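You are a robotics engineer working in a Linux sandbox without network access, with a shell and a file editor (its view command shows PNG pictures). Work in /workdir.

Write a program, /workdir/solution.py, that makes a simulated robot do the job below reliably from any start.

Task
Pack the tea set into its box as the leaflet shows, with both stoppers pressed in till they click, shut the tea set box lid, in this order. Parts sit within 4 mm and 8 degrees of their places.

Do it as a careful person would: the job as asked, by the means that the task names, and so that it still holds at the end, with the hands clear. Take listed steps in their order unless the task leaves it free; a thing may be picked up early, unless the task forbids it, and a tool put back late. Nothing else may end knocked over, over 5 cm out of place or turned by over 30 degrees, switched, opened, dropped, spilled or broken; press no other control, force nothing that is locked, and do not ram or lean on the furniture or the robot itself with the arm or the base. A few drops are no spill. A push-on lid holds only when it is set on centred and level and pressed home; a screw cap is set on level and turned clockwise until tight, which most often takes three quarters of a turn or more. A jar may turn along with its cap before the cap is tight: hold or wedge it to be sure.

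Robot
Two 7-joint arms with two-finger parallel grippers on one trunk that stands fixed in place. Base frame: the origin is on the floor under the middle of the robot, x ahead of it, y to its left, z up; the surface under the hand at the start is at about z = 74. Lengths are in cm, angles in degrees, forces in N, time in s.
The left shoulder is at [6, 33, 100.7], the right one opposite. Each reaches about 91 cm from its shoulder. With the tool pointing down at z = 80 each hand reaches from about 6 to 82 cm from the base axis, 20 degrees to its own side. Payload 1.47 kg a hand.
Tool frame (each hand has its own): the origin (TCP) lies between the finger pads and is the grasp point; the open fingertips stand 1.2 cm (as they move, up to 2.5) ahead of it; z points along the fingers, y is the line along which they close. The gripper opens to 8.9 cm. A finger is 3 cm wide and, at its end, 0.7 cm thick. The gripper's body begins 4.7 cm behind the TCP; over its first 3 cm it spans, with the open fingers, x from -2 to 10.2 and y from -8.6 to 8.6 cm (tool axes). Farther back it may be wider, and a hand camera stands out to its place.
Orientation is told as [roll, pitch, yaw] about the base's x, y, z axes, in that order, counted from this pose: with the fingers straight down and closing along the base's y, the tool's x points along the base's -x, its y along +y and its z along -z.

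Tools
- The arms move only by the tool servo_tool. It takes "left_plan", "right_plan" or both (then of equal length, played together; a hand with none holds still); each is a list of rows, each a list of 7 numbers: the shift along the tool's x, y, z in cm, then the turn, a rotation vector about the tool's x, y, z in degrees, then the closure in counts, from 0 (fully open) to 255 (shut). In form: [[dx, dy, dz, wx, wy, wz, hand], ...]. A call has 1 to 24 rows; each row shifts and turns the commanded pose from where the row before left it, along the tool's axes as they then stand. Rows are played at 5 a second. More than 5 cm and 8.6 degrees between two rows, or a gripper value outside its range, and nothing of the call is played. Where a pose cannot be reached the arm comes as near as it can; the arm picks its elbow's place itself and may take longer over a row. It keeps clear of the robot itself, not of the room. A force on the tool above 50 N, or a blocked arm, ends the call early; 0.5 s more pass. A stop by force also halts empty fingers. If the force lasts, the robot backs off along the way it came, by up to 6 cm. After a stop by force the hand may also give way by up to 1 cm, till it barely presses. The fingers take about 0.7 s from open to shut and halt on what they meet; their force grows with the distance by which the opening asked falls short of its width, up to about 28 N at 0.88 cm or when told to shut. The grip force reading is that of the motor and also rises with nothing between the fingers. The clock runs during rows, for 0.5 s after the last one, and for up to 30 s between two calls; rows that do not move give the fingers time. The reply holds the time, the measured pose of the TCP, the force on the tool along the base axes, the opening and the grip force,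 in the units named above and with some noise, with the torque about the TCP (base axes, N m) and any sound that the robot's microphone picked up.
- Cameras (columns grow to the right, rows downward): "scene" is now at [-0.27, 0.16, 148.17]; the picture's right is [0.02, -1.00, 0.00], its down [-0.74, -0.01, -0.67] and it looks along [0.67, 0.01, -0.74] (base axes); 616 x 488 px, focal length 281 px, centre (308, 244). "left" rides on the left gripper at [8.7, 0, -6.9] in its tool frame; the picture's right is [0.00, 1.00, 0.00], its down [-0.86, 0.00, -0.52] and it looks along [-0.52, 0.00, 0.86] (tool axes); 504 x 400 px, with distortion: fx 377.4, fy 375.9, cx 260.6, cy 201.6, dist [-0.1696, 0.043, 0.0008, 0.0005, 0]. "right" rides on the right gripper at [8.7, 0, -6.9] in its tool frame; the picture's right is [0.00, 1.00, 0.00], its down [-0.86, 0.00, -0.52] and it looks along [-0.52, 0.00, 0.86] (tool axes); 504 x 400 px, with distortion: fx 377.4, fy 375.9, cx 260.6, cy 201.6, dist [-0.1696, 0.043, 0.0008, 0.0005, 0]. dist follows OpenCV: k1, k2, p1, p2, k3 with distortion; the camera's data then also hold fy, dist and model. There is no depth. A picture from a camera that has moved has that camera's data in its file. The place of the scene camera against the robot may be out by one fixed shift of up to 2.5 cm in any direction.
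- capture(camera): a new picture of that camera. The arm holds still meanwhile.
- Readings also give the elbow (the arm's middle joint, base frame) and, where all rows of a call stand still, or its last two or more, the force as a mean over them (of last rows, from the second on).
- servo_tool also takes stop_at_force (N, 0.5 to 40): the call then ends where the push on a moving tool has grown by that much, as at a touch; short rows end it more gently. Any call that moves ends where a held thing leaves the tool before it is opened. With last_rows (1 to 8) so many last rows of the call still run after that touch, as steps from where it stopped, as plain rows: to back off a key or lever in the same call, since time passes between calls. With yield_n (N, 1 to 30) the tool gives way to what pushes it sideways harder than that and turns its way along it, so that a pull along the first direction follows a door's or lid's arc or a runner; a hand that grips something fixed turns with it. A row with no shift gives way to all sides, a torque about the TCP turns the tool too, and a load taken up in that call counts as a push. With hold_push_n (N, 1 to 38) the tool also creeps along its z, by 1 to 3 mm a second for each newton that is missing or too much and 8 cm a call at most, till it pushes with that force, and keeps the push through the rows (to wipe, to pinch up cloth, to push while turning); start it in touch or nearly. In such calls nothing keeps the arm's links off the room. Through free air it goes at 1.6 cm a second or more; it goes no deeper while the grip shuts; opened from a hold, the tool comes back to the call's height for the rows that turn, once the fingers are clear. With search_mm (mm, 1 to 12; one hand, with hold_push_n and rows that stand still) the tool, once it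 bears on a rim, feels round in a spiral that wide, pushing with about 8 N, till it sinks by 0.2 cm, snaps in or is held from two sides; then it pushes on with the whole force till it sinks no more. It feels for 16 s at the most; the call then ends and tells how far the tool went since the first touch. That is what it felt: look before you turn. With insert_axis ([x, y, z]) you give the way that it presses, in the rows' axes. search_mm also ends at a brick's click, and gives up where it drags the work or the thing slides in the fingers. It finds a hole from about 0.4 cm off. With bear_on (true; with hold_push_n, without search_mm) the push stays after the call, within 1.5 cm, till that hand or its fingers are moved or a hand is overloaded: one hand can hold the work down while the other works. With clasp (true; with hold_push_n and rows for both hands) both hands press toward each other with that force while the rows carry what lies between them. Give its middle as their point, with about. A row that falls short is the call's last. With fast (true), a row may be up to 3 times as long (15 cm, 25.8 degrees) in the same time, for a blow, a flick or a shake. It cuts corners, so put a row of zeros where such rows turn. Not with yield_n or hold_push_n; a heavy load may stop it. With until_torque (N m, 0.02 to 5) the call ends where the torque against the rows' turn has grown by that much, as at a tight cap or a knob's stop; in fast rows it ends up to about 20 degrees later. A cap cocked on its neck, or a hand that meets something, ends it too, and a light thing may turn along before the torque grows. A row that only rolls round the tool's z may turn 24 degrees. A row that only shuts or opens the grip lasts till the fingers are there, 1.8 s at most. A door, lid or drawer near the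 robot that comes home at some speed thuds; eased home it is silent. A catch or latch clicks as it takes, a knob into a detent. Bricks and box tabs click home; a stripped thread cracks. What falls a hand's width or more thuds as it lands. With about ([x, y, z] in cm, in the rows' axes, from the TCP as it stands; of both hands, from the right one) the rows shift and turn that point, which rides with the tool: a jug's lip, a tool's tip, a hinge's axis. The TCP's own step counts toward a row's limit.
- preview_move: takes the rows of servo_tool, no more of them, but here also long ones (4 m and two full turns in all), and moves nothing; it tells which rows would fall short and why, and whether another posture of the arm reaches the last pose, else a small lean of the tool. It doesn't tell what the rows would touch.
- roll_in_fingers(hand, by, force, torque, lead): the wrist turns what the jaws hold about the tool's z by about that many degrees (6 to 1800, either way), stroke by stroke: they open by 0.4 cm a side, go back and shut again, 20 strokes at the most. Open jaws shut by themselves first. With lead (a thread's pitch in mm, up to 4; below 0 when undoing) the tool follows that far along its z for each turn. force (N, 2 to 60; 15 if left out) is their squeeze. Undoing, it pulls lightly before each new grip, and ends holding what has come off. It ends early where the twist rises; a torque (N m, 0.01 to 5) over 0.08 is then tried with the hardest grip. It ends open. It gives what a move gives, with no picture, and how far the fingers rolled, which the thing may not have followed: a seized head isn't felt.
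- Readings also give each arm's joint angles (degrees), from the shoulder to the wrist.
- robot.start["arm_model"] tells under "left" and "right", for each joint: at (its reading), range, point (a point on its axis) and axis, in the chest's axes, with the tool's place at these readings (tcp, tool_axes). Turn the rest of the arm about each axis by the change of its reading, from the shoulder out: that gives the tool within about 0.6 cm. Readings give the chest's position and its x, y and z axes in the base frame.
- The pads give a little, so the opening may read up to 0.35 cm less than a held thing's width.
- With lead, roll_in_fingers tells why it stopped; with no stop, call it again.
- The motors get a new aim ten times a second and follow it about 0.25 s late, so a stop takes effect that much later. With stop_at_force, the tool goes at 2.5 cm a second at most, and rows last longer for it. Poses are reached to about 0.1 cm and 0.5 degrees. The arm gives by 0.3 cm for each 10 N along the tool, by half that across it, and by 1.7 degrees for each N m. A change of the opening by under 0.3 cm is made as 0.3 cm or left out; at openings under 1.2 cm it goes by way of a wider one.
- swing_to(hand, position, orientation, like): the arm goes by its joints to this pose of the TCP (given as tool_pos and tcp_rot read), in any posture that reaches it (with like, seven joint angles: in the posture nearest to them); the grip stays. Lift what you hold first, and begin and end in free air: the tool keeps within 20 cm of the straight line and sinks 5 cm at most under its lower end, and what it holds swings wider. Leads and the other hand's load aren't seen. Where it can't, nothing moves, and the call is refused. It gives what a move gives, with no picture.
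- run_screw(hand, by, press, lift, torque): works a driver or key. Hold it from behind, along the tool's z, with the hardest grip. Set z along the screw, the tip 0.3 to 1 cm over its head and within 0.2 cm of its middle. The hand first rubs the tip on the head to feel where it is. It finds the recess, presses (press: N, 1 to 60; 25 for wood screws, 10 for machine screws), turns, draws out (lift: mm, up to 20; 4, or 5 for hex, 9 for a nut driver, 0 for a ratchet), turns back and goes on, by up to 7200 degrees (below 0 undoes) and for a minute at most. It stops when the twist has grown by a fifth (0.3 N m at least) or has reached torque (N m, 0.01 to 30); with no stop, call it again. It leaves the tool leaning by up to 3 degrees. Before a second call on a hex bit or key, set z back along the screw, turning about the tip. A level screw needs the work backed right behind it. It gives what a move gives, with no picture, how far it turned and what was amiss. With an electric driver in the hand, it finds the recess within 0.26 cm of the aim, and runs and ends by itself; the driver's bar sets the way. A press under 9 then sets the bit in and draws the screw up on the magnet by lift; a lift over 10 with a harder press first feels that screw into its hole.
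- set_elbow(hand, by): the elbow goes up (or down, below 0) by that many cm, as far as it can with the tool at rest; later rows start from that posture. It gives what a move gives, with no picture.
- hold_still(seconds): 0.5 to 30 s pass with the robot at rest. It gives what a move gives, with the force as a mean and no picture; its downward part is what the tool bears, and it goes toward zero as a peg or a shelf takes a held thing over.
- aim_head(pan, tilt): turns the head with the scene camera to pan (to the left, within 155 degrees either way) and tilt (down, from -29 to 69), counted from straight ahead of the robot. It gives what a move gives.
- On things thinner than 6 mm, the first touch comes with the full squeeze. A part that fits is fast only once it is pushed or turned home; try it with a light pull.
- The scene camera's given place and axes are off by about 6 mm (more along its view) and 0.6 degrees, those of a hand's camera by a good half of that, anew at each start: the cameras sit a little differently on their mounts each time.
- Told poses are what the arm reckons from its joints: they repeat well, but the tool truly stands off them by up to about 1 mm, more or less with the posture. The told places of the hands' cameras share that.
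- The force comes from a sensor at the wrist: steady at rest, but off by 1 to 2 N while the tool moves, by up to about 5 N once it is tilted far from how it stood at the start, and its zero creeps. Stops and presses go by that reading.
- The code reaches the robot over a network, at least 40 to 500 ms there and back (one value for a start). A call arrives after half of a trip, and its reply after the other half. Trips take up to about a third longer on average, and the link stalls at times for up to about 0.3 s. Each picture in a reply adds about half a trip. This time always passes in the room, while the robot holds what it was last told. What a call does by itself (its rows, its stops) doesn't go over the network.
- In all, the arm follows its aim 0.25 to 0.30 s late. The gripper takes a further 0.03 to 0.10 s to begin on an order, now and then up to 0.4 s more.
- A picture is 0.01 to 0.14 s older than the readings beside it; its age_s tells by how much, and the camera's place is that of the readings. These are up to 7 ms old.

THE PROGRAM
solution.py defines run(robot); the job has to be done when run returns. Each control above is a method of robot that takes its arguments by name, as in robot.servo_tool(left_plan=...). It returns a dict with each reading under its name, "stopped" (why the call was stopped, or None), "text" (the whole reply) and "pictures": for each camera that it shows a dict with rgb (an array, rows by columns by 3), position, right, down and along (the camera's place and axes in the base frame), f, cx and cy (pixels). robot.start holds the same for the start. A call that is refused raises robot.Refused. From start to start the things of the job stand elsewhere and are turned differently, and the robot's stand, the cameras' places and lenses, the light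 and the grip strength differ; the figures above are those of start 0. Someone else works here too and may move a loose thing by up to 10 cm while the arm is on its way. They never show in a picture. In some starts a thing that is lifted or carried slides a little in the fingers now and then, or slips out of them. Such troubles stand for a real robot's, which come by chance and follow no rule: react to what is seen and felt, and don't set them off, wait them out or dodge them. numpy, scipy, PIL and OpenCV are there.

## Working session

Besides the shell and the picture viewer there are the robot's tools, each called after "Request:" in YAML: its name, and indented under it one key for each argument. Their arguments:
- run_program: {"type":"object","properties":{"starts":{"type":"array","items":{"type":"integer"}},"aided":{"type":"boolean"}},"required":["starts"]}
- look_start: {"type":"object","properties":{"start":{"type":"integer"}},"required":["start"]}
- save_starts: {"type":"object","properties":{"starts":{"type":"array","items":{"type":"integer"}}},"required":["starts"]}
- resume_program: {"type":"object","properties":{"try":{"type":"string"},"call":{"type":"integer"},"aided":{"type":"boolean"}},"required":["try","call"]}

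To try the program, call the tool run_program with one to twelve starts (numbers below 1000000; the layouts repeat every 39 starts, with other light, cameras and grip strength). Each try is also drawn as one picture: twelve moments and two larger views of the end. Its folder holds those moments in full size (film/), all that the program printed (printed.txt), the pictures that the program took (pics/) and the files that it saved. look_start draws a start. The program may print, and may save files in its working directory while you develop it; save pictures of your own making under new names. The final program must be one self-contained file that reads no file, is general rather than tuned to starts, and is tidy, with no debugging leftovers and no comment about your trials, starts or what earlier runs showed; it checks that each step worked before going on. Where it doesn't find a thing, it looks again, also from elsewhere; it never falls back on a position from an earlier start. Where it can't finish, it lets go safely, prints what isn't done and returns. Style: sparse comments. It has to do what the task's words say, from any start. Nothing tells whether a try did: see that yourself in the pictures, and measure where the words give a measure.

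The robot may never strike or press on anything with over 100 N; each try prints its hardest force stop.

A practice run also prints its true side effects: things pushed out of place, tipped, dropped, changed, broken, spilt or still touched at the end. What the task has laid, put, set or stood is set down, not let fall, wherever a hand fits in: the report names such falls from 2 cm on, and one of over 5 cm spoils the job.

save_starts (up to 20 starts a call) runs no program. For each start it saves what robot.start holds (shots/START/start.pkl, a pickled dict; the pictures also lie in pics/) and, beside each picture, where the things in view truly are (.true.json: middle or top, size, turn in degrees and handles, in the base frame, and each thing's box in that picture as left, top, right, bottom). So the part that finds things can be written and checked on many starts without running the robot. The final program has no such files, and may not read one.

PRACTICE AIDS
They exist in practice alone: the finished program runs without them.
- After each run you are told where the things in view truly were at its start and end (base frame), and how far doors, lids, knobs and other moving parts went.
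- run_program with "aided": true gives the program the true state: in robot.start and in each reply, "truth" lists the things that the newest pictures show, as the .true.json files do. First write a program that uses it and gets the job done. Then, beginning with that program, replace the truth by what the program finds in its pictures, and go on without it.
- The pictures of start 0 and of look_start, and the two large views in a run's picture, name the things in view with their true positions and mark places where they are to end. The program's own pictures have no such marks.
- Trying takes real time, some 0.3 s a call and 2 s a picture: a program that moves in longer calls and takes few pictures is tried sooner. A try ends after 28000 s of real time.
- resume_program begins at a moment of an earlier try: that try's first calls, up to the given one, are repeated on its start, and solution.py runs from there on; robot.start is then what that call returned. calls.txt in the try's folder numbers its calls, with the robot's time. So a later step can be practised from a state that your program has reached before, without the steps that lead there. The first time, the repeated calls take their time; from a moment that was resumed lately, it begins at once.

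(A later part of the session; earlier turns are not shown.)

```bash
cd /workdir; cat src/b_arm.py
```

```text
# ---------------------------------------------------------------- the arms

CAMERA = np.array([[0, -0.856, -0.517, 8.7], [1, 0, 0, 0], [0, -0.517, 0.856, -6.9], [0, 0, 0, 1]])


def tip_ahead(opening):
    return float(np.interp(opening, [0, 1.88, 3.68, 5.4, 7.2, OPEN], [2.45, 2.52, 2.45, 2.21, 1.8, 1.21]))


def finger_balls(opening):
    """Balls (x, y, z, radius) that fill both fingers, in the tool frame."""
    y, tip = opening / 2, tip_ahead(opening)
    elbow = np.array([np.interp(opening, [0, 3.7, OPEN], [4.0, 5.6, 7.4]), tip - 7.6])
    knuckle = np.array([y + 1.2, tip - 4.7])
    balls = [(x, y + 0.35, tip - h, 0.38) for x in (-1.25, 0, 1.25) for h in (0.35, 1.3, 2.4, 3.6)]
    balls += [(x, y + 0.85, tip - h, 0.42) for x in (-0.5, 0.5) for h in (1.25, 2.2, 3.2)]
    balls += [(x, *knuckle, 1.0) for x in (-0.6, 0.6)]
    balls += [(0, *(knuckle + elbow) / 2, 1.5), (0, *elbow, 1.7)]
    return np.r_[balls, np.multiply(balls, [1, -1, 1, 1])]


BODY_BALLS = np.array([(0.2, y, -7.2, 3.1) for y in (-2.6, 0, 2.6)] +
                      [(0, y, z, 4.0) for y in (-1.4, 1.4) for z in (-10.5, -13.5)] +
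                      [(0, 0, z, 4.9) for z in (-17, -21, -25)] +
                      [(-4.6, 0, -9.3, 2.4), (-4.6, 0, -11.2, 2.4), (9.2, 0, -8.5, 2.5), (6.3, 0, -10.5, 1.6)])


class Chain:
    """Kinematics of one arm, solved for the posture with the elbow up."""

    def __init__(self, start, side):
        model = start['arm_model'][side]
        chest = frame(start['chest position'])
        chest[:3, :3] = np.transpose(start['chest axes'])
        self.rest, self.range = np.radians(model['at']), np.radians(model['range'])
        self.points = apply(chest, model['point'])
        self.axes = np.array(model['axis']) @ chest[:3, :3].T
        self.axes /= norm(self.axes)[:, None]
        self.cross = np.array([np.cross(np.eye(3), a) for a in self.axes])
        self.tcp = apply(chest, model['tcp'])
        self.tool = Rotation.from_matrix(chest[:3, :3] @ np.transpose(model['tool_axes'])).as_matrix()
        self.shoulder = self.points[0]

    def forward(self, q):
        turn = (q - self.rest)[..., None, None]
        steps = np.eye(3) + np.sin(turn) * self.cross + (1 - np.cos(turn)) * (self.cross @ self.cross)
        R, t = np.tile(np.eye(3), (len(q), 1, 1)), np.zeros((len(q), 3))
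        points, axes = np.empty((2, len(q), 7, 3))
        for i in range(7):
            points[:, i], axes[:, i] = R @ self.points[i] + t, R @ self.axes[i]
            R = R @ steps[:, i]
            t = points[:, i] - R @ self.points[i]
        return R @ self.tcp + t, R @ self.tool, points, axes

    def azimuth(self, states):
        wrist = backed_off(states, 24.7)[..., :3] - self.shoulder
        return np.degrees(np.arctan2(wrist[..., 1], np.maximum(wrist[..., 0], 3)))

    def unwound(self, states):
        """The same states, with the heading that the last joint can reach without a full turn."""
        states, azimuth = np.array(states, float), self.azimuth(states)
        states[..., 3] = azimuth + wrap(states[..., 3] - azimuth)
        return states

    def guess(self, states, T):
        upper, fore, offset = 29.77, 35.12, 7.6
        azimuth = self.azimuth(states)
        wrist = T[:, :3, 3] - 24.7 * T[:, :3, 2] - self.shoulder
        lean = np.arctan2(T[:, 0, 2] * cos(azimuth) + T[:, 1, 2] * sin(azimuth), -T[:, 2, 2])
        out, up = norm(wrist[:, :2]) - offset * np.cos(lean), wrist[:, 2] - offset * np.sin(lean)
        d = np.clip(np.hypot(out, up), 14, 64)
        q = np.zeros((len(T), 7))
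        q[:, 0] = np.radians(azimuth) * self.axes[0, 2]
        q[:, 1] = np.arctan2(out, up) - np.arccos((upper**2 + d**2 - fore**2) / (2 * upper * d)) - 0.177
        q[:, 3] = np.pi + 0.4 - np.arccos((upper**2 + fore**2 - d**2) / (2 * upper * fore))
        q[:, 5] = np.pi - lean - q[:, 1] - q[:, 3]
        q[:, 6] = np.radians(azimuth - states[:, 3]) * np.sign(self.axes[6] @ self.tool[:, 2])
        return q

    def solve(self, states):
        """Joint angles for the states, and whether each is well within the arm's range."""
        T = tool_frame(states)
        q = self.guess(states, T)
        for _ in range(10):
            tcp, R, points, axes = self.forward(q)
            error = np.c_[(T[:, :3, 3] - tcp) / 30,
                          Rotation.from_matrix(T[:, :3, :3] @ R.transpose(0, 2, 1)).as_rotvec()]
            if np.abs(error).max() < 1e-3:
                break
            J = np.concatenate([np.cross(axes, tcp[:, None] - points) / 30, axes], 2)
            J[:, 2] = 0
            step = np.linalg.solve(J @ J.transpose(0, 2, 1) + 5e-4 * np.eye(7), J @ error[..., None])[..., 0]
            q += step * np.minimum(1, 0.5 / (np.abs(step).max(1, keepdims=True) + 1e-9))
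        inside = (q > self.range[:, 0] + 0.12) & (q < self.range[:, 1] - 0.12)
        return q, (norm(error) < 0.005) & inside.all(1) & (q[:, 3] > 0.62) & (q[:, 5] > 0.2)

    def balls(self, q):
        """Balls along the upper arm, forearm and wrist."""
        points = self.forward(q)[2]
        share = np.linspace(0, 1, 8)[:, None]
        centres = np.concatenate([points[:, None, 1] + share[3:] * (points[:, None, 3] - points[:, None, 1]),
                                  points[:, None, 3] + share[1:] * (points[:, None, 5] - points[:, None, 3])], 1)
        return centres, np.full(centres.shape[1], 6.5)

    def sweep(self, a, b):
        """Joint angles and tool poses on a swing from one (joints, pose) to another."""
        count = 2 + int(norm((b[0] - a[0]) * [70, 70, 50, 55, 30, 30, 14]) / 1.5)
        share = np.linspace(0, 1, count)[:, None]
        q = a[0] + share * (b[0] - a[0])
        tcp, R = self.forward(q)[:2]
        poses = np.tile(np.eye(4), (count, 1, 1))
        poses[:, :3, :3] = R
        poses[:, :3, 3] = tcp + (1 - share) * (a[1][:3, 3] - tcp[0]) + share * (b[1][:3, 3] - tcp[-1])
        return q, poses


class Arm:
    def __init__(self, robot, side):
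        self.robot, self.side, self.reading = robot, side, robot.start
        self.chain = Chain(robot.start, side)
        self.home = np.array([28, 48 * SIDES[side], 112, 10 * SIDES[side], 10.0])
        self.aimed, self.opening, self.load, self.trail = self.pose, OPEN, None, []
        self.sounds = ''
        self.eye, self.balance, self.wide_view = np.zeros(6), np.zeros(2), None

    def read(self, name):
        return np.array(self.reading[f'{self.side}_{name}'], float)

    @property
    def pose(self):
        T = frame(self.read('tool_pos'))
        T[:3, :3] = Rotation.from_euler('xyz', self.read('tcp_rot'), degrees=True).as_matrix() @ DOWN
        return T

    @property
    def state(self):
        T = self.pose
        return self.chain.unwound([*T[:3, 3], bearing(T[:2, 1]) + 90, np.degrees(np.arctan2(T[2, 0], -T[2, 2]))])

    @property
    def posture(self):
        return np.radians(self.read('joint angles')), self.pose

    def wrench(self, about):
        """The force on the tool, and its torque about a point in N cm."""
        force = self.read('wrist_force')
        return np.array([force, 100 * self.read('moment') + np.cross(self.pose[:3, 3] - about, force)])

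    def posture_at(self, state):
        return self.chain.solve(state[None])[0][0], tool_frame(state)

    def balls(self, posture):
        """The room that the arm takes up."""
        links, radii = self.chain.balls(posture[0][None])
        hand = np.r_[BODY_BALLS, [(0, y, -2, 4) for y in (-2.5, 2.5)]]
        return np.r_[np.c_[links[0], radii + 1.5], np.c_[apply(posture[1], hand[:, :3]), hand[:, 3] + 1.5]]

    def swing(self, posture):
        """Move by the joints, or in rows along the same path. Gives the reason if the move was stopped."""
        joints, T = posture
        self.trail.append(self.state)
        try:
            self.reading = self.robot.swing_to(
                hand=self.side, position=T[:3, 3].tolist(), like=np.degrees(joints).tolist(),
                orientation=Rotation.from_matrix(T[:3, :3] @ DOWN).as_euler('xyz', degrees=True).tolist())
        except self.robot.Refused:
            return self.follow(np.r_[self.chain.sweep(self.posture, posture)[1][1:], [T]])
        self.aimed = self.pose if self.reading['stopped'] else T
        return self.reading['stopped']

    def play(self, rows, **options):
        closure = float(np.clip(255 * (1 - self.opening / OPEN), 0, 255))
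        plan = [[*map(float, row), closure] for row in rows]
        self.reading = self.robot.servo_tool(**{f'{self.side}_plan': plan}, **options)
        self.sounds += ''.join(line for line in self.reading['text'].splitlines() if line.startswith('heard'))
        if self.reading['stopped']:
            self.aimed = self.pose
        return self.reading['stopped']

    def follow(self, poses, **options):
        """Move through the poses. Gives the reason if the move was stopped."""
        for first in range(0, len(poses), 23):
            rows = []
            for goal in poses[first:first + 23]:
                row = twist(inverse(self.aimed) @ goal)
                rows.append(row / max(1, norm(row[:3]) / 4.9, norm(row[3:]) / 8.5))
                self.aimed = self.aimed @ frame(rows[-1][:3], rows[-1][3:])
            if stopped := self.play(rows + [np.zeros(6)], **options):
                return stopped
            if norm(twist(inverse(self.aimed) @ self.pose) * [1, 1, 1, 0.2, 0.2, 0.2]) > 0.6:
                self.aimed = self.pose
        return None

    def line(self, goal, step=1.0, **options):
        return self.follow(tool_frame(between(self.state, self.chain.unwound(goal), step, 4)), **options)

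    def align(self, goal):
        """Come to rest exactly at the goal."""
        for _ in range(2):
            if stopped := self.line(goal):
                return stopped
            if norm(twist(inverse(self.aimed) @ self.pose) * [1, 1, 1, 0.1, 0.1, 0.1]) < 0.13:
                break
            self.play(np.zeros((1, 6)))
            self.aimed = self.pose
        return None

    def grip(self, opening):
        if abs(opening - self.opening) > 0.01:
            self.opening = opening
            self.play(np.zeros((1, 6)))

    def holds_load(self):
        return self.load is not None and self.read('opening') > max(self.load.kind.width - 0.75, 0.5)

    def look(self):
        view = View(self.robot.capture(camera=self.side)['pictures'][self.side], self.balance)
        view.mount(self.eye)
        balls = finger_balls(float(self.read('opening')))
        view.cover_balls(apply(self.pose, balls[:, :3]), balls[:, 3] + 0.15)
        return view
```

```bash
cd /workdir; cat src/c_vision.py
```

```text
# ---------------------------------------------------------------- seeing

class View:
    """One picture with its camera. tone holds two tints and the log of the brightness."""

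    def __init__(self, picture, balance=(0, 0)):
        self.told = frame(picture['position'])
        self.told[:3, :3] = Rotation.from_matrix(
            np.transpose([picture['right'], picture['down'], picture['along']])).as_matrix()
        self.pose = self.told
        self.focal = np.array([picture['f'], picture.get('fy', picture['f'])])
        self.centre = np.array([picture['cx'], picture['cy']]) - 0.5
        self.dist = np.array(picture.get('dist', np.zeros(5)), float)
        rgb = cv2.GaussianBlur(picture['rgb'].astype(np.float32), (0, 0), 0.8) + 10
        red, green, blue = np.log(rgb).transpose(2, 0, 1)
        self.tone = np.dstack([green - red - balance[0], green - blue - balance[1],
                               np.log(rgb.mean(2))]).astype(np.float32)
        self.size = np.array(red.shape[::-1])
        self.covered = np.zeros(red.shape, np.float32)
        self.solids = []

    def mount(self, eye):
        self.pose = self.told @ frame(eye[:3], eye[3:6])

    def but(self, **changes):
        other = copy.copy(self)
        other.__dict__.update(changes)
        return other

    @property
    def position(self):
        return self.pose[:3, 3]

    def depth(self, points):
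        return (points - self.position) @ self.pose[:3, 2]

    def scale(self, points):
        return self.focal[0] / np.maximum(self.depth(points), 1)

    def project(self, points):
        local = (points - self.position) @ self.pose[:3, :3]
        xy = local[..., :2] / np.maximum(local[..., 2:], 0.5)
        r2 = np.minimum((xy**2).sum(-1, keepdims=True), 2)
        k1, k2, p1, p2, k3 = self.dist
        skew = 2 * xy.prod(-1, keepdims=True) * [p1, p2] + (r2 + 2 * xy**2) * [p2, p1]
        return (xy * (1 + r2 * (k1 + r2 * (k2 + r2 * k3))) + skew) * self.focal + self.centre

    def point_at(self, pixels, z):
        xy = (np.reshape(pixels, (-1, 1, 2)) - self.centre) / self.focal
        xy = cv2.undistortPoints(xy, np.eye(3), self.dist)[:, 0]
        rays = np.c_[xy, np.ones(len(xy))] @ self.pose[:3, :3].T
        return self.position + rays * (z - self.position[2]) / np.minimum(rays[:, 2:], -0.05)

    def sample(self, pixels, image=None, outside=np.nan):
        image = self.tone if image is None else image
        flat = np.ascontiguousarray(pixels, np.float32).reshape(-1, 2)
        rows = np.resize(flat, (len(flat) // 256 + 1, 256, 2)).astype(np.float32)
        values = cv2.remap(image, rows, None, cv2.INTER_LINEAR, borderValue=(outside,) * 4)
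        return values.reshape((-1,) + image.shape[2:])[:len(flat)].reshape(pixels.shape[:-1] + image.shape[2:])

    def cover_balls(self, centres, radii):
        near = self.depth(centres) > radii + 0.5
        for pixel, r in zip(self.project(centres[near]), radii[near] * self.scale(centres[near])):
            cv2.circle(self.covered, tuple(pixel.astype(int).tolist()), int(r), 1, -1)

    def paint(self, points, image, value=1, grow=0):
        if self.depth(points).min() > 1:
            hull = cv2.convexHull(self.project(points).round().astype(np.int32))
            cv2.fillConvexPoly(image, hull, value)
            if grow:
                cv2.polylines(image, [hull], True, value, 2 * grow)

    def shows(self, points):
        return (self.sample(self.project(points), self.covered, 1) < 0.5) & in_sight(self.position, points, self.solids)


def in_sight(eye, points, solids):
    clear = np.ones(points.shape[:-1], bool)
    for planes in solids:
        start = points @ planes[:, :3].T - planes[:, 3]
        end = eye @ planes[:, :3].T - planes[:, 3]
        share = start / (start - end + 1e-9)
        enter = np.where(start > 0, np.where(end > 0, 2, share), 0).max(-1)
        leave = np.where(end > 0, share, 1).min(-1)
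        clear &= enter >= leave
    return clear


def step_size(difference):
    return norm(difference * [2.5, 2.0, 1.0])


def silhouette(view, kind, pose, n=56):
    """Edge samples of the part's outline as this view sees it, in the part's frame."""
    pixels = view.project(apply(pose, kind.cloud))
    hull = cv2.convexHull(pixels.astype(np.float32), clockwise=True, returnPoints=False)[:, 0]
    hull = np.r_[hull, hull[0]]
    run = np.r_[0, np.cumsum(norm(np.diff(pixels[hull], axis=0)))]
    at = (np.arange(n) + 0.5) * run[-1] / n
    i = np.searchsorted(run, at) - 1
    a, b = kind.cloud[hull[i]], kind.cloud[hull[i + 1]]
    points = a + (b - a) * ((at - run[i]) / (run[i + 1] - run[i]))[:, None]
    real = norm(points[:, :2]) < np.interp(points[:, 2], kind.z, kind.r) + 0.05 if kind.round else (
        np.hypot(points[:, 1], points[:, 2] - 1.5) > 1.4)
    return np.stack([points, (b - a) / norm(b - a)[:, None]], 1)[real]


def on_screen(view, edges, pose):
    """Pixels and outward normals of edge samples, for one pose or a stack of them."""
    pixels = view.project(apply(pose, edges[:, 0]))
    along = view.project(apply(pose, edges[:, 0] + 0.01 * edges[:, 1])) - pixels
    return pixels, along[..., ::-1] * [-1, 1] / (norm(along)[..., None] + 1e-9)


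def contrast(view, pixels, normals, reach):
    return np.nan_to_num(step_size(view.sample(pixels - reach * normals) - view.sample(pixels + reach * normals)))


def find_edges(view, edges, pose, span, brighter_outside=False):
    """For each sample, where within span cm of it the picture has a step."""
    points = apply(pose, edges[:, 0])
    pixels, normals = on_screen(view, edges, pose)
    reach = max(2.0, span * float(np.median(view.scale(points))))
    offsets = np.arange(-np.ceil(2 * reach) - 3, np.ceil(2 * reach) + 4) / 2
    lines = view.sample(pixels[:, None] + normals[:, None] * offsets[:, None])
    change = lines[:, 4:] - lines[:, :-4]
    strength = np.nan_to_num(change[..., 2] if brighter_outside else step_size(change))
    offsets = offsets[2:-2]
    peak = (strength[:, 1:-1] >= strength[:, 2:]) & (strength[:, 1:-1] > strength[:, :-2])
    merit = peak * np.minimum(strength[:, 1:-1], 0.3) * np.exp(-0.7 * (offsets[1:-1] / reach)**2)
    best, rows = merit.argmax(1) + 1, np.arange(len(edges))
    before, top, after = (strength[rows, best + k] for k in (-1, 0, 1))
    offset = offsets[best] + 0.25 * (before - after) / np.minimum(before - 2 * top + after, -1e-6)
    shown = view.shows(points)
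    found = shown & (merit.max(1) > 0) & (top > 0.04)
    return edges[found, 0], (pixels + normals * offset[:, None])[found], normals[found], shown.sum()


def misfit(view, pose, found):
    points, pixels, normals, _ = found
    return ((view.project(apply(pose, points)) - pixels) * normals).sum(1)


def adjust(residuals, x, spread, softness):
    """Robust least squares; spread tells how far each unknown is expected to be from zero."""
    free = np.flatnonzero(spread)
    for _ in range(3):
        r = residuals(x)
        J = np.transpose([(residuals(x + 0.01 * np.eye(len(x))[i]) - r) / 0.01 for i in free])
        weighted = J.T / (1 + (r / softness)**2) / softness**2 / 4
        prior = np.asarray(spread, float)[free]**-2
        x = x.copy()
        x[free] -= np.linalg.solve(weighted @ J + np.diag(prior), weighted @ r + prior * x[free])
    return x


def fit(view, edges_at, pose, spread, spans, brighter_outside=False, axes=None):
    """Move a pose onto the picture's edges. Gives the pose and the share of edges that agree.

    spread holds three shifts and three turns, in the frame of the given axes or that of the pose.
    """
    basis = pose if axes is None else axes
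    offset = inverse(basis) @ pose

    def shift(x):
        return basis @ frame(x[:3], x[3:]) @ offset

    x = np.zeros(6)
    for span in spans:
        found = find_edges(view, edges_at(shift(x)), shift(x), span, brighter_outside)
        if len(found[0]) < 8:
            return pose, 0.0
        softness = max(0.5, 0.25 * span * float(view.scale(shift(x)[:3, 3])))
        x = adjust(lambda y: misfit(view, shift(y), found), x, spread, softness)
    tolerance = max(0.9, 0.07 * float(view.scale(shift(x)[:3, 3])))
    return shift(x), float((np.abs(misfit(view, shift(x), found)) < tolerance).sum() / max(found[3], 16))


def marks_of(view, kind, pose):
    """Edge samples that show how the part is turned, without those that this view hides."""
    eye, edges = apply(inverse(pose), view.position), [kind.marks]
    if kind is PITCHER:
        toward = eye - kind.marks[:, 0]
        return kind.marks[(np.cross(kind.marks[:, 1], UP) * toward).sum(1) < 0.12 * norm(toward)]
    if not kind.tubes:
        return kind.marks
    for tube, side in itertools.product(kind.tubes, (1, -1)):
        out = np.cross(np.gradient(tube[:, :3], axis=0), eye - tube[:, :3])
        edges.append(outline(tube[:, :3] + side * tube[:, 3:] * out / norm(out)[:, None], closed=False))
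    edges = np.concatenate(edges)
    rays = edges[:, None, 0] + np.linspace(0, 8, 17)[:, None] * (eye - edges[:, None, 0]) / norm(eye)
    return edges[(norm(rays[..., :2]) > np.interp(rays[..., 2], kind.z, kind.r, 0, 0)).all(1)]


def fit_part(view, kind, pose, spread, spans, marks=False, axes=None):
    def edges_at(T):
        return np.r_[silhouette(view, kind, T), kind.inner, marks_of(view, kind, T) if marks else NO_EDGES]
    return fit(view, edges_at, pose, spread, spans, axes=axes)


def crispness(view, pixels, normals, reach, full=0.1):
    """From 0 to 1, how much more the picture changes across each edge sample than along it."""
    across, along = (contrast(view, pixels, d, reach) for d in (normals, normals[..., ::-1] * [-1, 1]))
    return np.clip((across - along) / full, 0, 1)


def turn_of(view, kind, pose):
    """The pose turned so that the part's marks lie on edges, and how clear a match that is."""
    turns, reach = np.arange(0, kind.period, 2.0), max(1.2, 0.08 * float(view.scale(pose[:3, 3])))

    def match(turned):
        marks = marks_of(view, kind, turned)
        pixels, normals = on_screen(view, marks, turned)
        shown = view.shows(apply(turned, marks[:, 0]))
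        if kind is POT_LID:
            around = np.sort(view.sample(pixels + 1.5 * reach * normals)[:, 2])
            return np.nan_to_num(around[1] - view.sample(pixels.mean(0))[2]) * shown.all()
        return (crispness(view, pixels, normals, reach, 0.2) - 0.15) @ shown / 30

    score = ndimage.gaussian_filter1d([match(pose @ frame(turn=a)) for a in turns], 1, mode='wrap')
    best = score.argmax()
    rival = score[np.abs(wrap(turns - turns[best], kind.period)) > 20].max()
    return pose @ frame(turn=turns[best]), float(score[best] - rival)


def coloured(tone, colour, table):
    """Which samples have this colour, given the brightness of the table around them."""
    measures = bearing(tone) % 360, norm(tone[..., :2]), tone[..., 2] - table
    return np.any([np.all([(low <= value) & (value < high) for value, (low, high) in zip(measures, ranges)], 0)
                   for ranges in COLOURS[colour]], 0)


def likeness(view, kind, pose):
    """How much the picture looks like this kind at this pose, and the share of its outline in view."""
    edges = silhouette(view, kind, pose)
    pixels, normals = on_screen(view, edges, pose)
    shown = view.shows(apply(pose, edges[:, 0]))
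    if shown.sum() < 12:
        return 0.0, 0.0
    pixels, normals, scale = pixels[shown], normals[shown], float(view.scale(pose[:3, 3]))

    def crisp(pixels, normals):
        return crispness(view, pixels, normals, max(1.5, 0.08 * scale)).mean()

    def around(*distances):
        return np.nan_to_num(view.sample(pixels[:, None] + normals[:, None] * np.c_[list(distances)] * scale), nan=4.0)

    inside, outside = around(-0.2, -0.4, -0.6), around(max(0.3, 3.5 / scale))
    table = np.percentile(around(1.0, 1.5)[..., 2], 65)
    heart = view.sample(view.project(apply(pose, circle(*kind.heart[:2], 16))))
    runs_on = coloured(outside, kind.colour, inside[..., 2].mean() + 0.4 if kind.colour == 'black' else table)
    sharp = crisp(pixels, normals)
    signs = np.array([sharp, crisp(*on_screen(view, kind.inner, pose)) if kind.rings else sharp,
                      coloured(inside, kind.colour, table).mean(), 1 - runs_on.mean(),
                      (norm(outside[..., :2]) < 0.1).mean(), coloured(heart, kind.heart[2], table).mean()])
    return float(np.prod((0.1 + 0.9 * signs)**[0.75, 0.15, 0.3, 0.6, 0.25, 0.35])), shown.mean()


def blobs(view):
    """(kind, pose) for each patch of colour that could be a part on the table."""
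    tone = cv2.GaussianBlur(view.tone, (0, 0), 1.2)
    scale = float(view.scale(view.point_at(view.centre, TABLE)[0]))
    shrink = max(1.0, scale / 2)
    small = cv2.resize(np.clip(40 * tone[..., 2], 0, 255).astype(np.uint8), None, fx=1 / shrink, fy=1 / shrink)
    table = cv2.resize(cv2.medianBlur(small, 29), tuple(view.size.tolist())) / 40
    found = []
    for colour in dict.fromkeys(kind.patch[0] for kind in KINDS):
        mask = coloured(tone, colour, table) & (view.covered == 0)
        mask = cv2.morphologyEx(mask.astype(np.uint8), cv2.MORPH_OPEN, np.ones((3, 3)))
        mask = cv2.morphologyEx(mask, cv2.MORPH_CLOSE, np.ones((int(0.4 * scale) | 1,) * 2))
        holes, count = ndimage.label(mask == 0)
        mask[(np.bincount(holes.ravel(), minlength=count + 1) < 22 * scale**2)[holes]] = 1
        depth = cv2.GaussianBlur(cv2.distanceTransform(np.pad(mask, 1), cv2.DIST_L2, 5)[1:-1, 1:-1], (0, 0), 1.5)
        peaks = np.argwhere((depth == ndimage.maximum_filter(depth, int(2 * scale))) & (depth > 0.5 * scale)
                            & (depth < 6 * scale))
        labels, taken = ndimage.label(mask)[0], []
        for row, column in sorted(peaks.tolist(), key=lambda p: -depth[p[0], p[1]]):
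            point, turn = view.point_at([column, row], TABLE + 1.8)[0], 0.0
            if colour == 'bamboo':
                patch = view.point_at(np.argwhere(labels == labels[row, column])[::5, ::-1], TABLE + 1)
                if len(patch) < 5 or norm(np.ptp(patch, axis=0)) > 18:
                    continue
                point, turn = patch.mean(0), bearing(np.linalg.eigh(np.cov(patch[:, :2].T))[1][:, 1])
            if view.shows(point[None])[0] and all(norm(point - other) > 2.0 for other in taken):
                taken.append(point)
                found += [(kind, frame([*view.point_at(view.project(point), TABLE + kind.patch[1])[0, :2], TABLE], turn))
                          for kind in KINDS if kind.patch[0] == colour]
    return found


def search(view, edges, pose, reach, width, turns=(0,), brighter_outside=False):
    """The pose on a grid around the given one whose edges lie on the strongest steps."""
    shifts = np.arange(-reach, reach + 1e-6, 1.2 * width)
    poses = pose @ np.array([frame((x, y, 0), a) for x, y, a in grid(shifts, shifts, turns)])
    pixels, normals = on_screen(view, edges[view.shows(apply(pose, edges[:, 0]))], poses)
    normals = normals * max(2.0, width * float(view.scale(pose[:3, 3])))
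    change = view.sample(pixels + normals) - view.sample(pixels - normals)
    score = np.clip(np.nan_to_num(change[..., 2] if brighter_outside else step_size(change)), -0.1, 0.3)
    return poses[score.sum(1).argmax()]


@dataclass
class Sighting:
    kind: Kind
    pose: np.ndarray
    score: float
    shown: float


def judge(view, guesses):
    """Sightings for those of the guesses (kind, pose on the table) that the picture bears out."""
    sightings = []
    for kind, pose in guesses:
        pose = search(view, np.r_[silhouette(view, kind, pose, 32), kind.inner[::2]], pose, 1.3, 0.16,
                      (0,) if kind.round else (-5, 0, 5))
        if likeness(view, kind, pose)[0] > 0.15:
            pose, agree = fit_part(view, kind, pose, (1, 1, 0, 0, 0, 0 if kind.round else 10), (0.3, 0.2, 0.15))
            score, shown = likeness(view, kind, pose)
            score *= np.sqrt(agree) * min(1, shown / 0.7) * FAINT.get(kind, 1)
            if shown > 0.55 and score > 0.3:
                sightings.append(Sighting(kind, pose, score, shown))
    return sightings


def detect(view, sightings):
    """The sightings in one list for each thing, the likeliest first."""
    groups, taken = [], np.zeros(view.covered.shape, np.uint8)
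    for one in sorted(sightings, key=lambda s: -s.score - 0.12 * s.kind.radius - 0.3 * (s.kind is BLACK_CADDY and s.score > 0.48)):
        rivals = [group for group in groups
                  if norm((group[0].pose - one.pose)[:2, 3]) < 0.85 * (group[0].kind.radius + one.kind.radius)]
        points = apply(one.pose, one.kind.cloud)
        if rivals:
            if all(other.kind is not one.kind for other in rivals[0]) and one.kind.colour == rivals[0][0].kind.colour:
                rivals[0].append(one)
        elif one.score > 0.42 and view.sample(view.project(points), taken, 0).mean() < 0.5:
            groups.append([one])
            view.paint(points, taken)
    return groups


def foam_edges(view, box):
    """The pockets and the foam's border, which a wall hides where the camera looks over it."""
    walls = WALL_EDGES.copy()
    toward = apply(inverse(box), view.position) - walls[:, 0]
    walls[(toward * np.cross(walls[:, 1], UP)).sum(1) < 0, 0, 2] = RIM
    return np.r_[BOX_EDGES, walls]


def find_pockets(view, box, reach):
    """The box's pose from the pockets in its foam, and the share of their edges that agree."""
    box = search(view, BOX_EDGES[::3], box, reach, 0.35, (-2, 0, 2) if reach > 2 else (0,), True)
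    return fit(view, lambda _: BOX_EDGES, box, (1, 1, 0.3, 0, 0, 2), (0.8, 0.4, 0.2), True)


def fit_mount(views, boxes):
    """How the camera sits on its hand, and the box's pose, from where several views have the box."""
    found = [find_edges(view, BOX_EDGES, box, 0.15, True) for view, box in zip(views, boxes)]
    start = frame([*boxes[-1][:2, 3], TABLE], yaw_of(boxes[-1]))

    def placed(x):
        for view in views:
            view.mount(x)
        return start @ frame((x[6], x[7], 0), x[8])

    def residuals(x):
        box = placed(x)
        return np.concatenate([misfit(view, box, edges) for view, edges in zip(views, found)])

    x = np.zeros(9)
    for softness in (30, 5, 1, 0.6):
        x = adjust(residuals, x, np.array([0.3] * 3 + [0.3] * 3 + [2, 2, 2]) * max(1, softness / 2), softness)
    return x[:6], placed(x)
```

```bash
cd /workdir; cat src/d_scene.py src/e_world.py
```

```text
# ---------------------------------------------------------------- the scene from the head

def box_solids(box, angle):
    """What of the box blocks the view."""
    lid, length, wall = lid_frame(box, angle), 2 * HALF_Y, 0.45
    across, deep = (-HALF_X, HALF_X), (0, LID_DEPTH)
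    return [cuboid(box, across, (-HALF_Y, HALF_Y), (0, FOAM - 0.7)),
            cuboid(lid, across, (0, length), (LID_DEPTH - wall, LID_DEPTH)),
            cuboid(lid, across, (0, wall), deep), cuboid(lid, across, (length - wall, length), deep),
            cuboid(lid, (-HALF_X, wall - HALF_X), (0, length), deep),
            cuboid(lid, (HALF_X - wall, HALF_X), (0, length), deep)]


def box_corners(box, angle):
    return (apply(box, grid((-HALF_X, HALF_X), (-HALF_Y, HALF_Y), (0, RIM))),
            apply(lid_frame(box, angle), grid((-HALF_X, HALF_X), (0, 2 * HALF_Y), (0, LID_DEPTH))))


def box_coloured(view):
    tone = view.tone
    return ((tone[..., 0] < -0.45) | (tone[..., 1] > 0.5)) & (tone[..., 2] > 3.4)


def box_drawn(view, box, angle):
    drawn = np.zeros(view.covered.shape, np.uint8)
    for corners in box_corners(box, angle):
        view.paint(corners, drawn)
    return drawn > 0


def find_lid(view, box):
    """At which of its resting angles the lid stands."""
    votes = np.where(box_coloured(view), 1, -1)
    return max((0, LID_POISED, LID_OPEN), key=lambda angle: votes[box_drawn(view, box, angle)].sum())


def find_box(view):
    """The pose at which the open box best covers the picture's red and yellow, and how well."""
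    labels, count = ndimage.label(ndimage.binary_opening(box_coloured(view), iterations=2))
    yellow = np.bincount(labels[view.tone[..., 1] > 0.6], minlength=count + 2)[1:]
    red = np.bincount(labels[view.tone[..., 0] < -0.6], minlength=count + 2)[1:]
    mask = ndimage.binary_fill_holes(labels == np.minimum(10 * yellow, red).argmax() + 1)
    if not mask.any():
        return frame(), 0.0
    middle = view.point_at(np.argwhere(mask).mean(0)[::-1], TABLE + 8)[0]

    def mismatch(x):
        drawn = box_drawn(view, frame((x[0], x[1], TABLE), x[2]), LID_OPEN)
        return -np.count_nonzero(mask & drawn) / np.count_nonzero(mask | drawn)

    seeds = [np.array([middle[0] + 7 * sin(a), middle[1] - 7 * cos(a), a]) for a in range(0, 360, 30)]
    best = min((minimize(mismatch, x, method='Nelder-Mead',
                         options=dict(initial_simplex=x + np.diag([4, 4, 12, 0])[:, :3], xatol=0.1, fatol=0.002))
                for x in seeds), key=lambda result: result.fun)
    return frame((*best.x[:2], TABLE), best.x[2]), -best.fun


def find_table(view, box):
    """Where the table ends toward the robot and on the left."""
    def darkening(points, columns):
        light = np.median(view.sample(view.project(points), outside=0)[:, 2].reshape(-1, columns), 1)
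        return ((light[:-4] - light[4:]) * (light[4:] > 0)).argmax() + 2

    xs, ys = np.arange(box[0, 3] - 10, 12, -0.5), np.arange(box[1, 3] + 22, box[1, 3] + 65, 0.5)
    front = xs[darkening(grid(xs, np.linspace(-40, 35, 40), [TABLE]), 40)]
    return front, ys[darkening(grid(ys, front + np.linspace(2, 25, 20), [TABLE])[:, [1, 0, 2]], 20)]


def find_leaflet(view, box, back):
    """The leaflet that stands along the table's back: with its y toward the wall."""
    edges = outline(LEAFLET, 2)
    best = np.array([back - 13, box[1, 3], -90])
    for steps in ((np.arange(-5, 4.1), np.arange(-62, 63), (-3, 0, 3)), [np.arange(-1.5, 1.6, 0.5)] * 3):
        options = best + grid(*steps)
        poses = np.array([frame((x, y, TABLE), a) for x, y, a in options])
        pixels, normals = on_screen(view, edges, poses)
        inside, outside = view.sample(pixels - 1.5 * normals), view.sample(pixels + 1.5 * normals)
        step = np.clip(inside[..., 2] - outside[..., 2], -0.05, 0.2) * (norm(inside[..., :2]) < 0.15)
        step[(norm(inside[..., :2]) > 0.4) | (norm(outside[..., :2]) > 0.4)] = 0.03
        best = options[np.nan_to_num(step).mean(1).argmax()]
    return frame((*best[:2], TABLE), best[2])


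# ---------------------------------------------------------------- what is known of the table

class World:
    SHAPE = (100, 150)
    CORNER = np.array([15, -75])

    def __init__(self):
        self.box, self.angle, self.parts = frame(), LID_OPEN, []
        self.standing, self.room, self.lid_in_doubt = [], [], False
        self.mirages = []       # (kind, place) where the fingers found nothing
        self.cells = grid(*map(np.arange, self.SHAPE), [TABLE]) + [*self.CORNER, 0]
        self.seen = np.zeros(len(self.cells))
        self.bare = np.zeros(len(self.cells), bool)
        self.clutter = np.full(self.SHAPE, 99.0)

    def furnish(self, scene):
        self.front, self.left = find_table(scene, self.box)
        back = self.front + TABLE_DEPTH
        self.leaflet = find_leaflet(scene, self.box, back)
        # The strip beyond the leaflet, where other leaflets stand, is kept clear as well.
        along = (-22, 90) if self.leaflet[1, 3] < self.box[1, 3] else (-90, 22)
        self.standing = [cuboid(self.leaflet @ frame(LEAFLET[0] * [0, 1, 0], (-30, 0, 0)), along, (-0.7, 20), (0, 31.5))]
        self.room = [cuboid(frame(), (self.front, back), (-150, self.left), (0, TABLE)),
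                     cuboid(frame(), (back - 1, 200), (-200, 200), (0, 250))]

    def solids(self):
        return box_solids(self.box, self.angle) + self.standing

    def on_table(self, points, margin=0.0):
        """Whether points lie on the open table, off the box and the leaflet."""
        local, behind = apply(inverse(self.box), points), apply(inverse(self.leaflet), points)
        return ((points[..., 0] > self.front + margin) & (points[..., 0] < self.front + TABLE_DEPTH - 4)
                & (points[..., 1] < self.left - margin) & (points[..., 1] > self.box[1, 3] - 62)
                & ((np.abs(local[..., 0]) > HALF_X + margin) | (np.abs(local[..., 1]) > HALF_Y + margin))
                & ((np.abs(behind[..., 0]) > 21) | (behind[..., 1] < -9 - margin)))

    def loose(self, kind=None):
        return [part for part in self.parts if part.seat is None and kind in (None, part.kind)]

    def filling(self, seat):
        return next((part for part in self.parts if part.seat is seat), None)

    def empty_seats(self):
        return [seat for seat in SEATS if not self.filling(seat)]

    def ready_for(self, seat):
        return all(empty.kind is not seat.host for empty in self.empty_seats())

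    def missing(self):
        return Counter(seat.kind for seat in SEATS) - Counter(part.kind for part in self.parts if part.sure)

    def seat_pose(self, seat):
        host = next((s for s in SEATS if s.kind is seat.host), None)
        return (self.seat_pose(host) if host else self.box) @ frame(seat.at)

    def set_box(self, box):
        for part in self.parts:
            if part.seat:
                part.pose = box @ inverse(self.box) @ part.pose
        self.box = box

    def gaps(self, centres, radii, others, ignore=None):
        """For each set of balls, its least distance from anything in the room."""
        rim = [cuboid(self.box, x, y, (0, RIM)) for x, y in (
            ((-HALF_X, HALF_X), (-HALF_Y, 0.4 - HALF_Y)), ((-HALF_X, 0.4 - HALF_X), (-HALF_Y, HALF_Y)),
            ((HALF_X - 0.4, HALF_X), (-HALF_Y, HALF_Y)))]
        foam = cuboid(self.box, (-HALF_X, HALF_X), (-HALF_Y, HALF_Y), (0, FOAM))
        gap = np.full(centres.shape[:-1], np.inf)
        for planes in self.solids()[1:] + self.room + rim + [foam]:
            d = np.maximum(centres @ planes[:, :3].T - planes[:, 3], 0)
            gap = np.minimum(gap, np.einsum('...i,...i', d, d))
        gap = np.sqrt(gap)
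        low = centres[..., 2] - radii < TABLE + 15
        points = centres[low]
        index = np.clip((points[:, :2] - self.CORNER).round().astype(int), 0, np.subtract(self.SHAPE, 1))
        near = np.hypot(self.clutter[tuple(index.T)], np.maximum(points[:, 2] - TABLE - 4.6, 0))
        for part in self.parts:
            for x, r, _, top in part.kind.columns if part is not ignore else ():
                d = points - apply(part.pose, (x, 0, top))
                near = np.minimum(near, np.hypot(np.maximum(np.hypot(d[:, 0], d[:, 1]) - r, 0), np.maximum(d[:, 2], 0)))
        gap[low] = np.minimum(gap[low], near)
        lower, upper = centres.min((0, 1)), centres.max((0, 1))
        for ball in others[norm(others[:, :3] - np.clip(others[:, :3], lower, upper)) < others[:, 3] + 10]:
            d = centres - ball[:3]
            gap = np.minimum(gap, np.sqrt(np.einsum('...i,...i', d, d)) - ball[3])
        return (gap - radii).min(-1)

    def in_view(self, view, cells):
        """Whether a part at each of these places would show well."""
        shown = view.depth(cells) < 48
        for offset in circle(2.2, 1.5, 4):
            shown[shown] = view.shows(cells[shown] + offset)
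        return shown

    def note(self, view):
        """Enter what a picture shows: the parts on the table, and where it is bare."""
        guesses = [(kind, pose) for kind, pose in blobs(view) if self.on_table(pose[:3, 3]) and view.depth(pose[:3, 3]) < 50]
        guesses += [(part.kind, part.pose) for part in self.loose() if self.on_table(part.at) and self.in_view(view, part.at[None])[0]]
        sightings = [one for one in judge(view, guesses) if self.on_table(one.pose[:3, 3], 0.5)
                     and all(kind is not one.kind or norm(at - one.pose[:3, 3]) > 1.5 for kind, at in self.mirages)]
        found = []
        for group in detect(view, sightings):
            best = group[0]
            part = min((p for p in self.loose() if p not in found), key=lambda p: norm(p.at - best.pose[:3, 3]), default=None)
            if part is None or norm(part.at - best.pose[:3, 3]) > 2.5:
                if (best.shown < 0.85 and best.score < 0.7) or (best.score < 0.6 and not self.missing()[best.kind]):
                    continue
                part = Part(best.kind, best.pose)
                self.parts.append(part)
            self.update(part, view, group)
            found.append(part)
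        self.seen += self.in_view(view, self.cells)
        for part in self.loose():
            if part not in found and self.on_table(part.at) and self.in_view(view, part.at[None])[0]:
                part.trust -= 0.25
                gone = view.scale(part.at) > 0.4 * part.weight and likeness(view, part.kind, part.pose)[0] < 0.12
                if gone or part.trust < 0:
                    self.forget(part, 14 if part.sure else 0)
        self.bare |= view.shows(self.cells) & (norm(view.sample(view.project(self.cells))[:, :2]) < 0.09)
        for part in self.loose():
            for x, r, _, top in part.kind.columns:
                self.bare |= norm(self.cells - apply(part.pose, (x, 0, 0))) < r + 1.5 + 0.5 * top
        taken = ndimage.binary_opening((self.on_table(self.cells, 1.5) & ~self.bare).reshape(self.SHAPE), np.ones((3, 3)))
        taken[0, 0] = True
        self.clutter = np.maximum(ndimage.distance_transform_edt(~taken) - 1, 0)

    def update(self, part, view, sightings):
        weight = max(one.shown for one in sightings)**2 * float(view.scale(part.at))
        for one in sightings:
            part.votes[one.kind] = part.votes.get(one.kind, 0) + one.score * weight**2
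        kind = max(part.votes, key=part.votes.get)
        pose, score = next(((one.pose, one.score) for one in sightings if one.kind is kind), (None, 0))
        if pose is None:
            part.trust -= 0.25
            return
        if kind is not part.kind or norm(pose[:3, 3] - part.at) > 1.0:
            part.kind, part.trust, part.weight, part.turn_weight = kind, 0, 0, 0
        part.trust = min(part.trust + score - 0.3, 1.5)
        if weight > 0.8 * part.weight:
            part.pose, part.weight = frame(pose[:3, 3], yaw_of(pose if kind is SCOOP else part.pose)), weight
        if len(kind.marks):
            turned, clarity = turn_of(view, kind, pose)
            if clarity * weight > part.turn_weight:
                part.pose, part.turn_weight = frame(part.at, yaw_of(turned)), clarity * weight

    def forget(self, part, radius):
        """The part is not where it was: the table around has to be looked at again."""
        if part in self.parts:
            self.parts.remove(part)
        self.seen[norm((self.cells - part.at)[:, :2]) < radius] = 0

    def free_spots(self, part):
        """Places on the table with room for the part, the roomiest and nearest first."""
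        free = self.bare & self.on_table(self.cells, 1) & (self.seen >= 1)
        for other in self.parts:
            for x, r, _, _ in other.kind.columns if other is not part else ():
                free &= norm((self.cells - apply(other.pose, (x, 0, 0)))[:, :2]) > r
        local = apply(inverse(self.box), self.cells)
        free &= (np.abs(local[:, 0]) > HALF_X + 3) | (local[:, 1] < -HALF_Y - 3) | (local[:, 1] > 30)
        room = ndimage.distance_transform_edt(free.reshape(self.SHAPE)).ravel() - part.kind.extent
        cost = 0.25 * np.maximum(self.cells[:, 0] - 55, 0) + 0.03 * norm(self.cells - part.at) - np.minimum(room, 4)
        spots = []
        for i in np.flatnonzero(room > 1.5)[np.argsort(cost[room > 1.5])]:
            if len(spots) < 14 and all(norm(self.cells[i] - spot) > 9 for spot in spots):
                spots.append(self.cells[i])
        return spots
```

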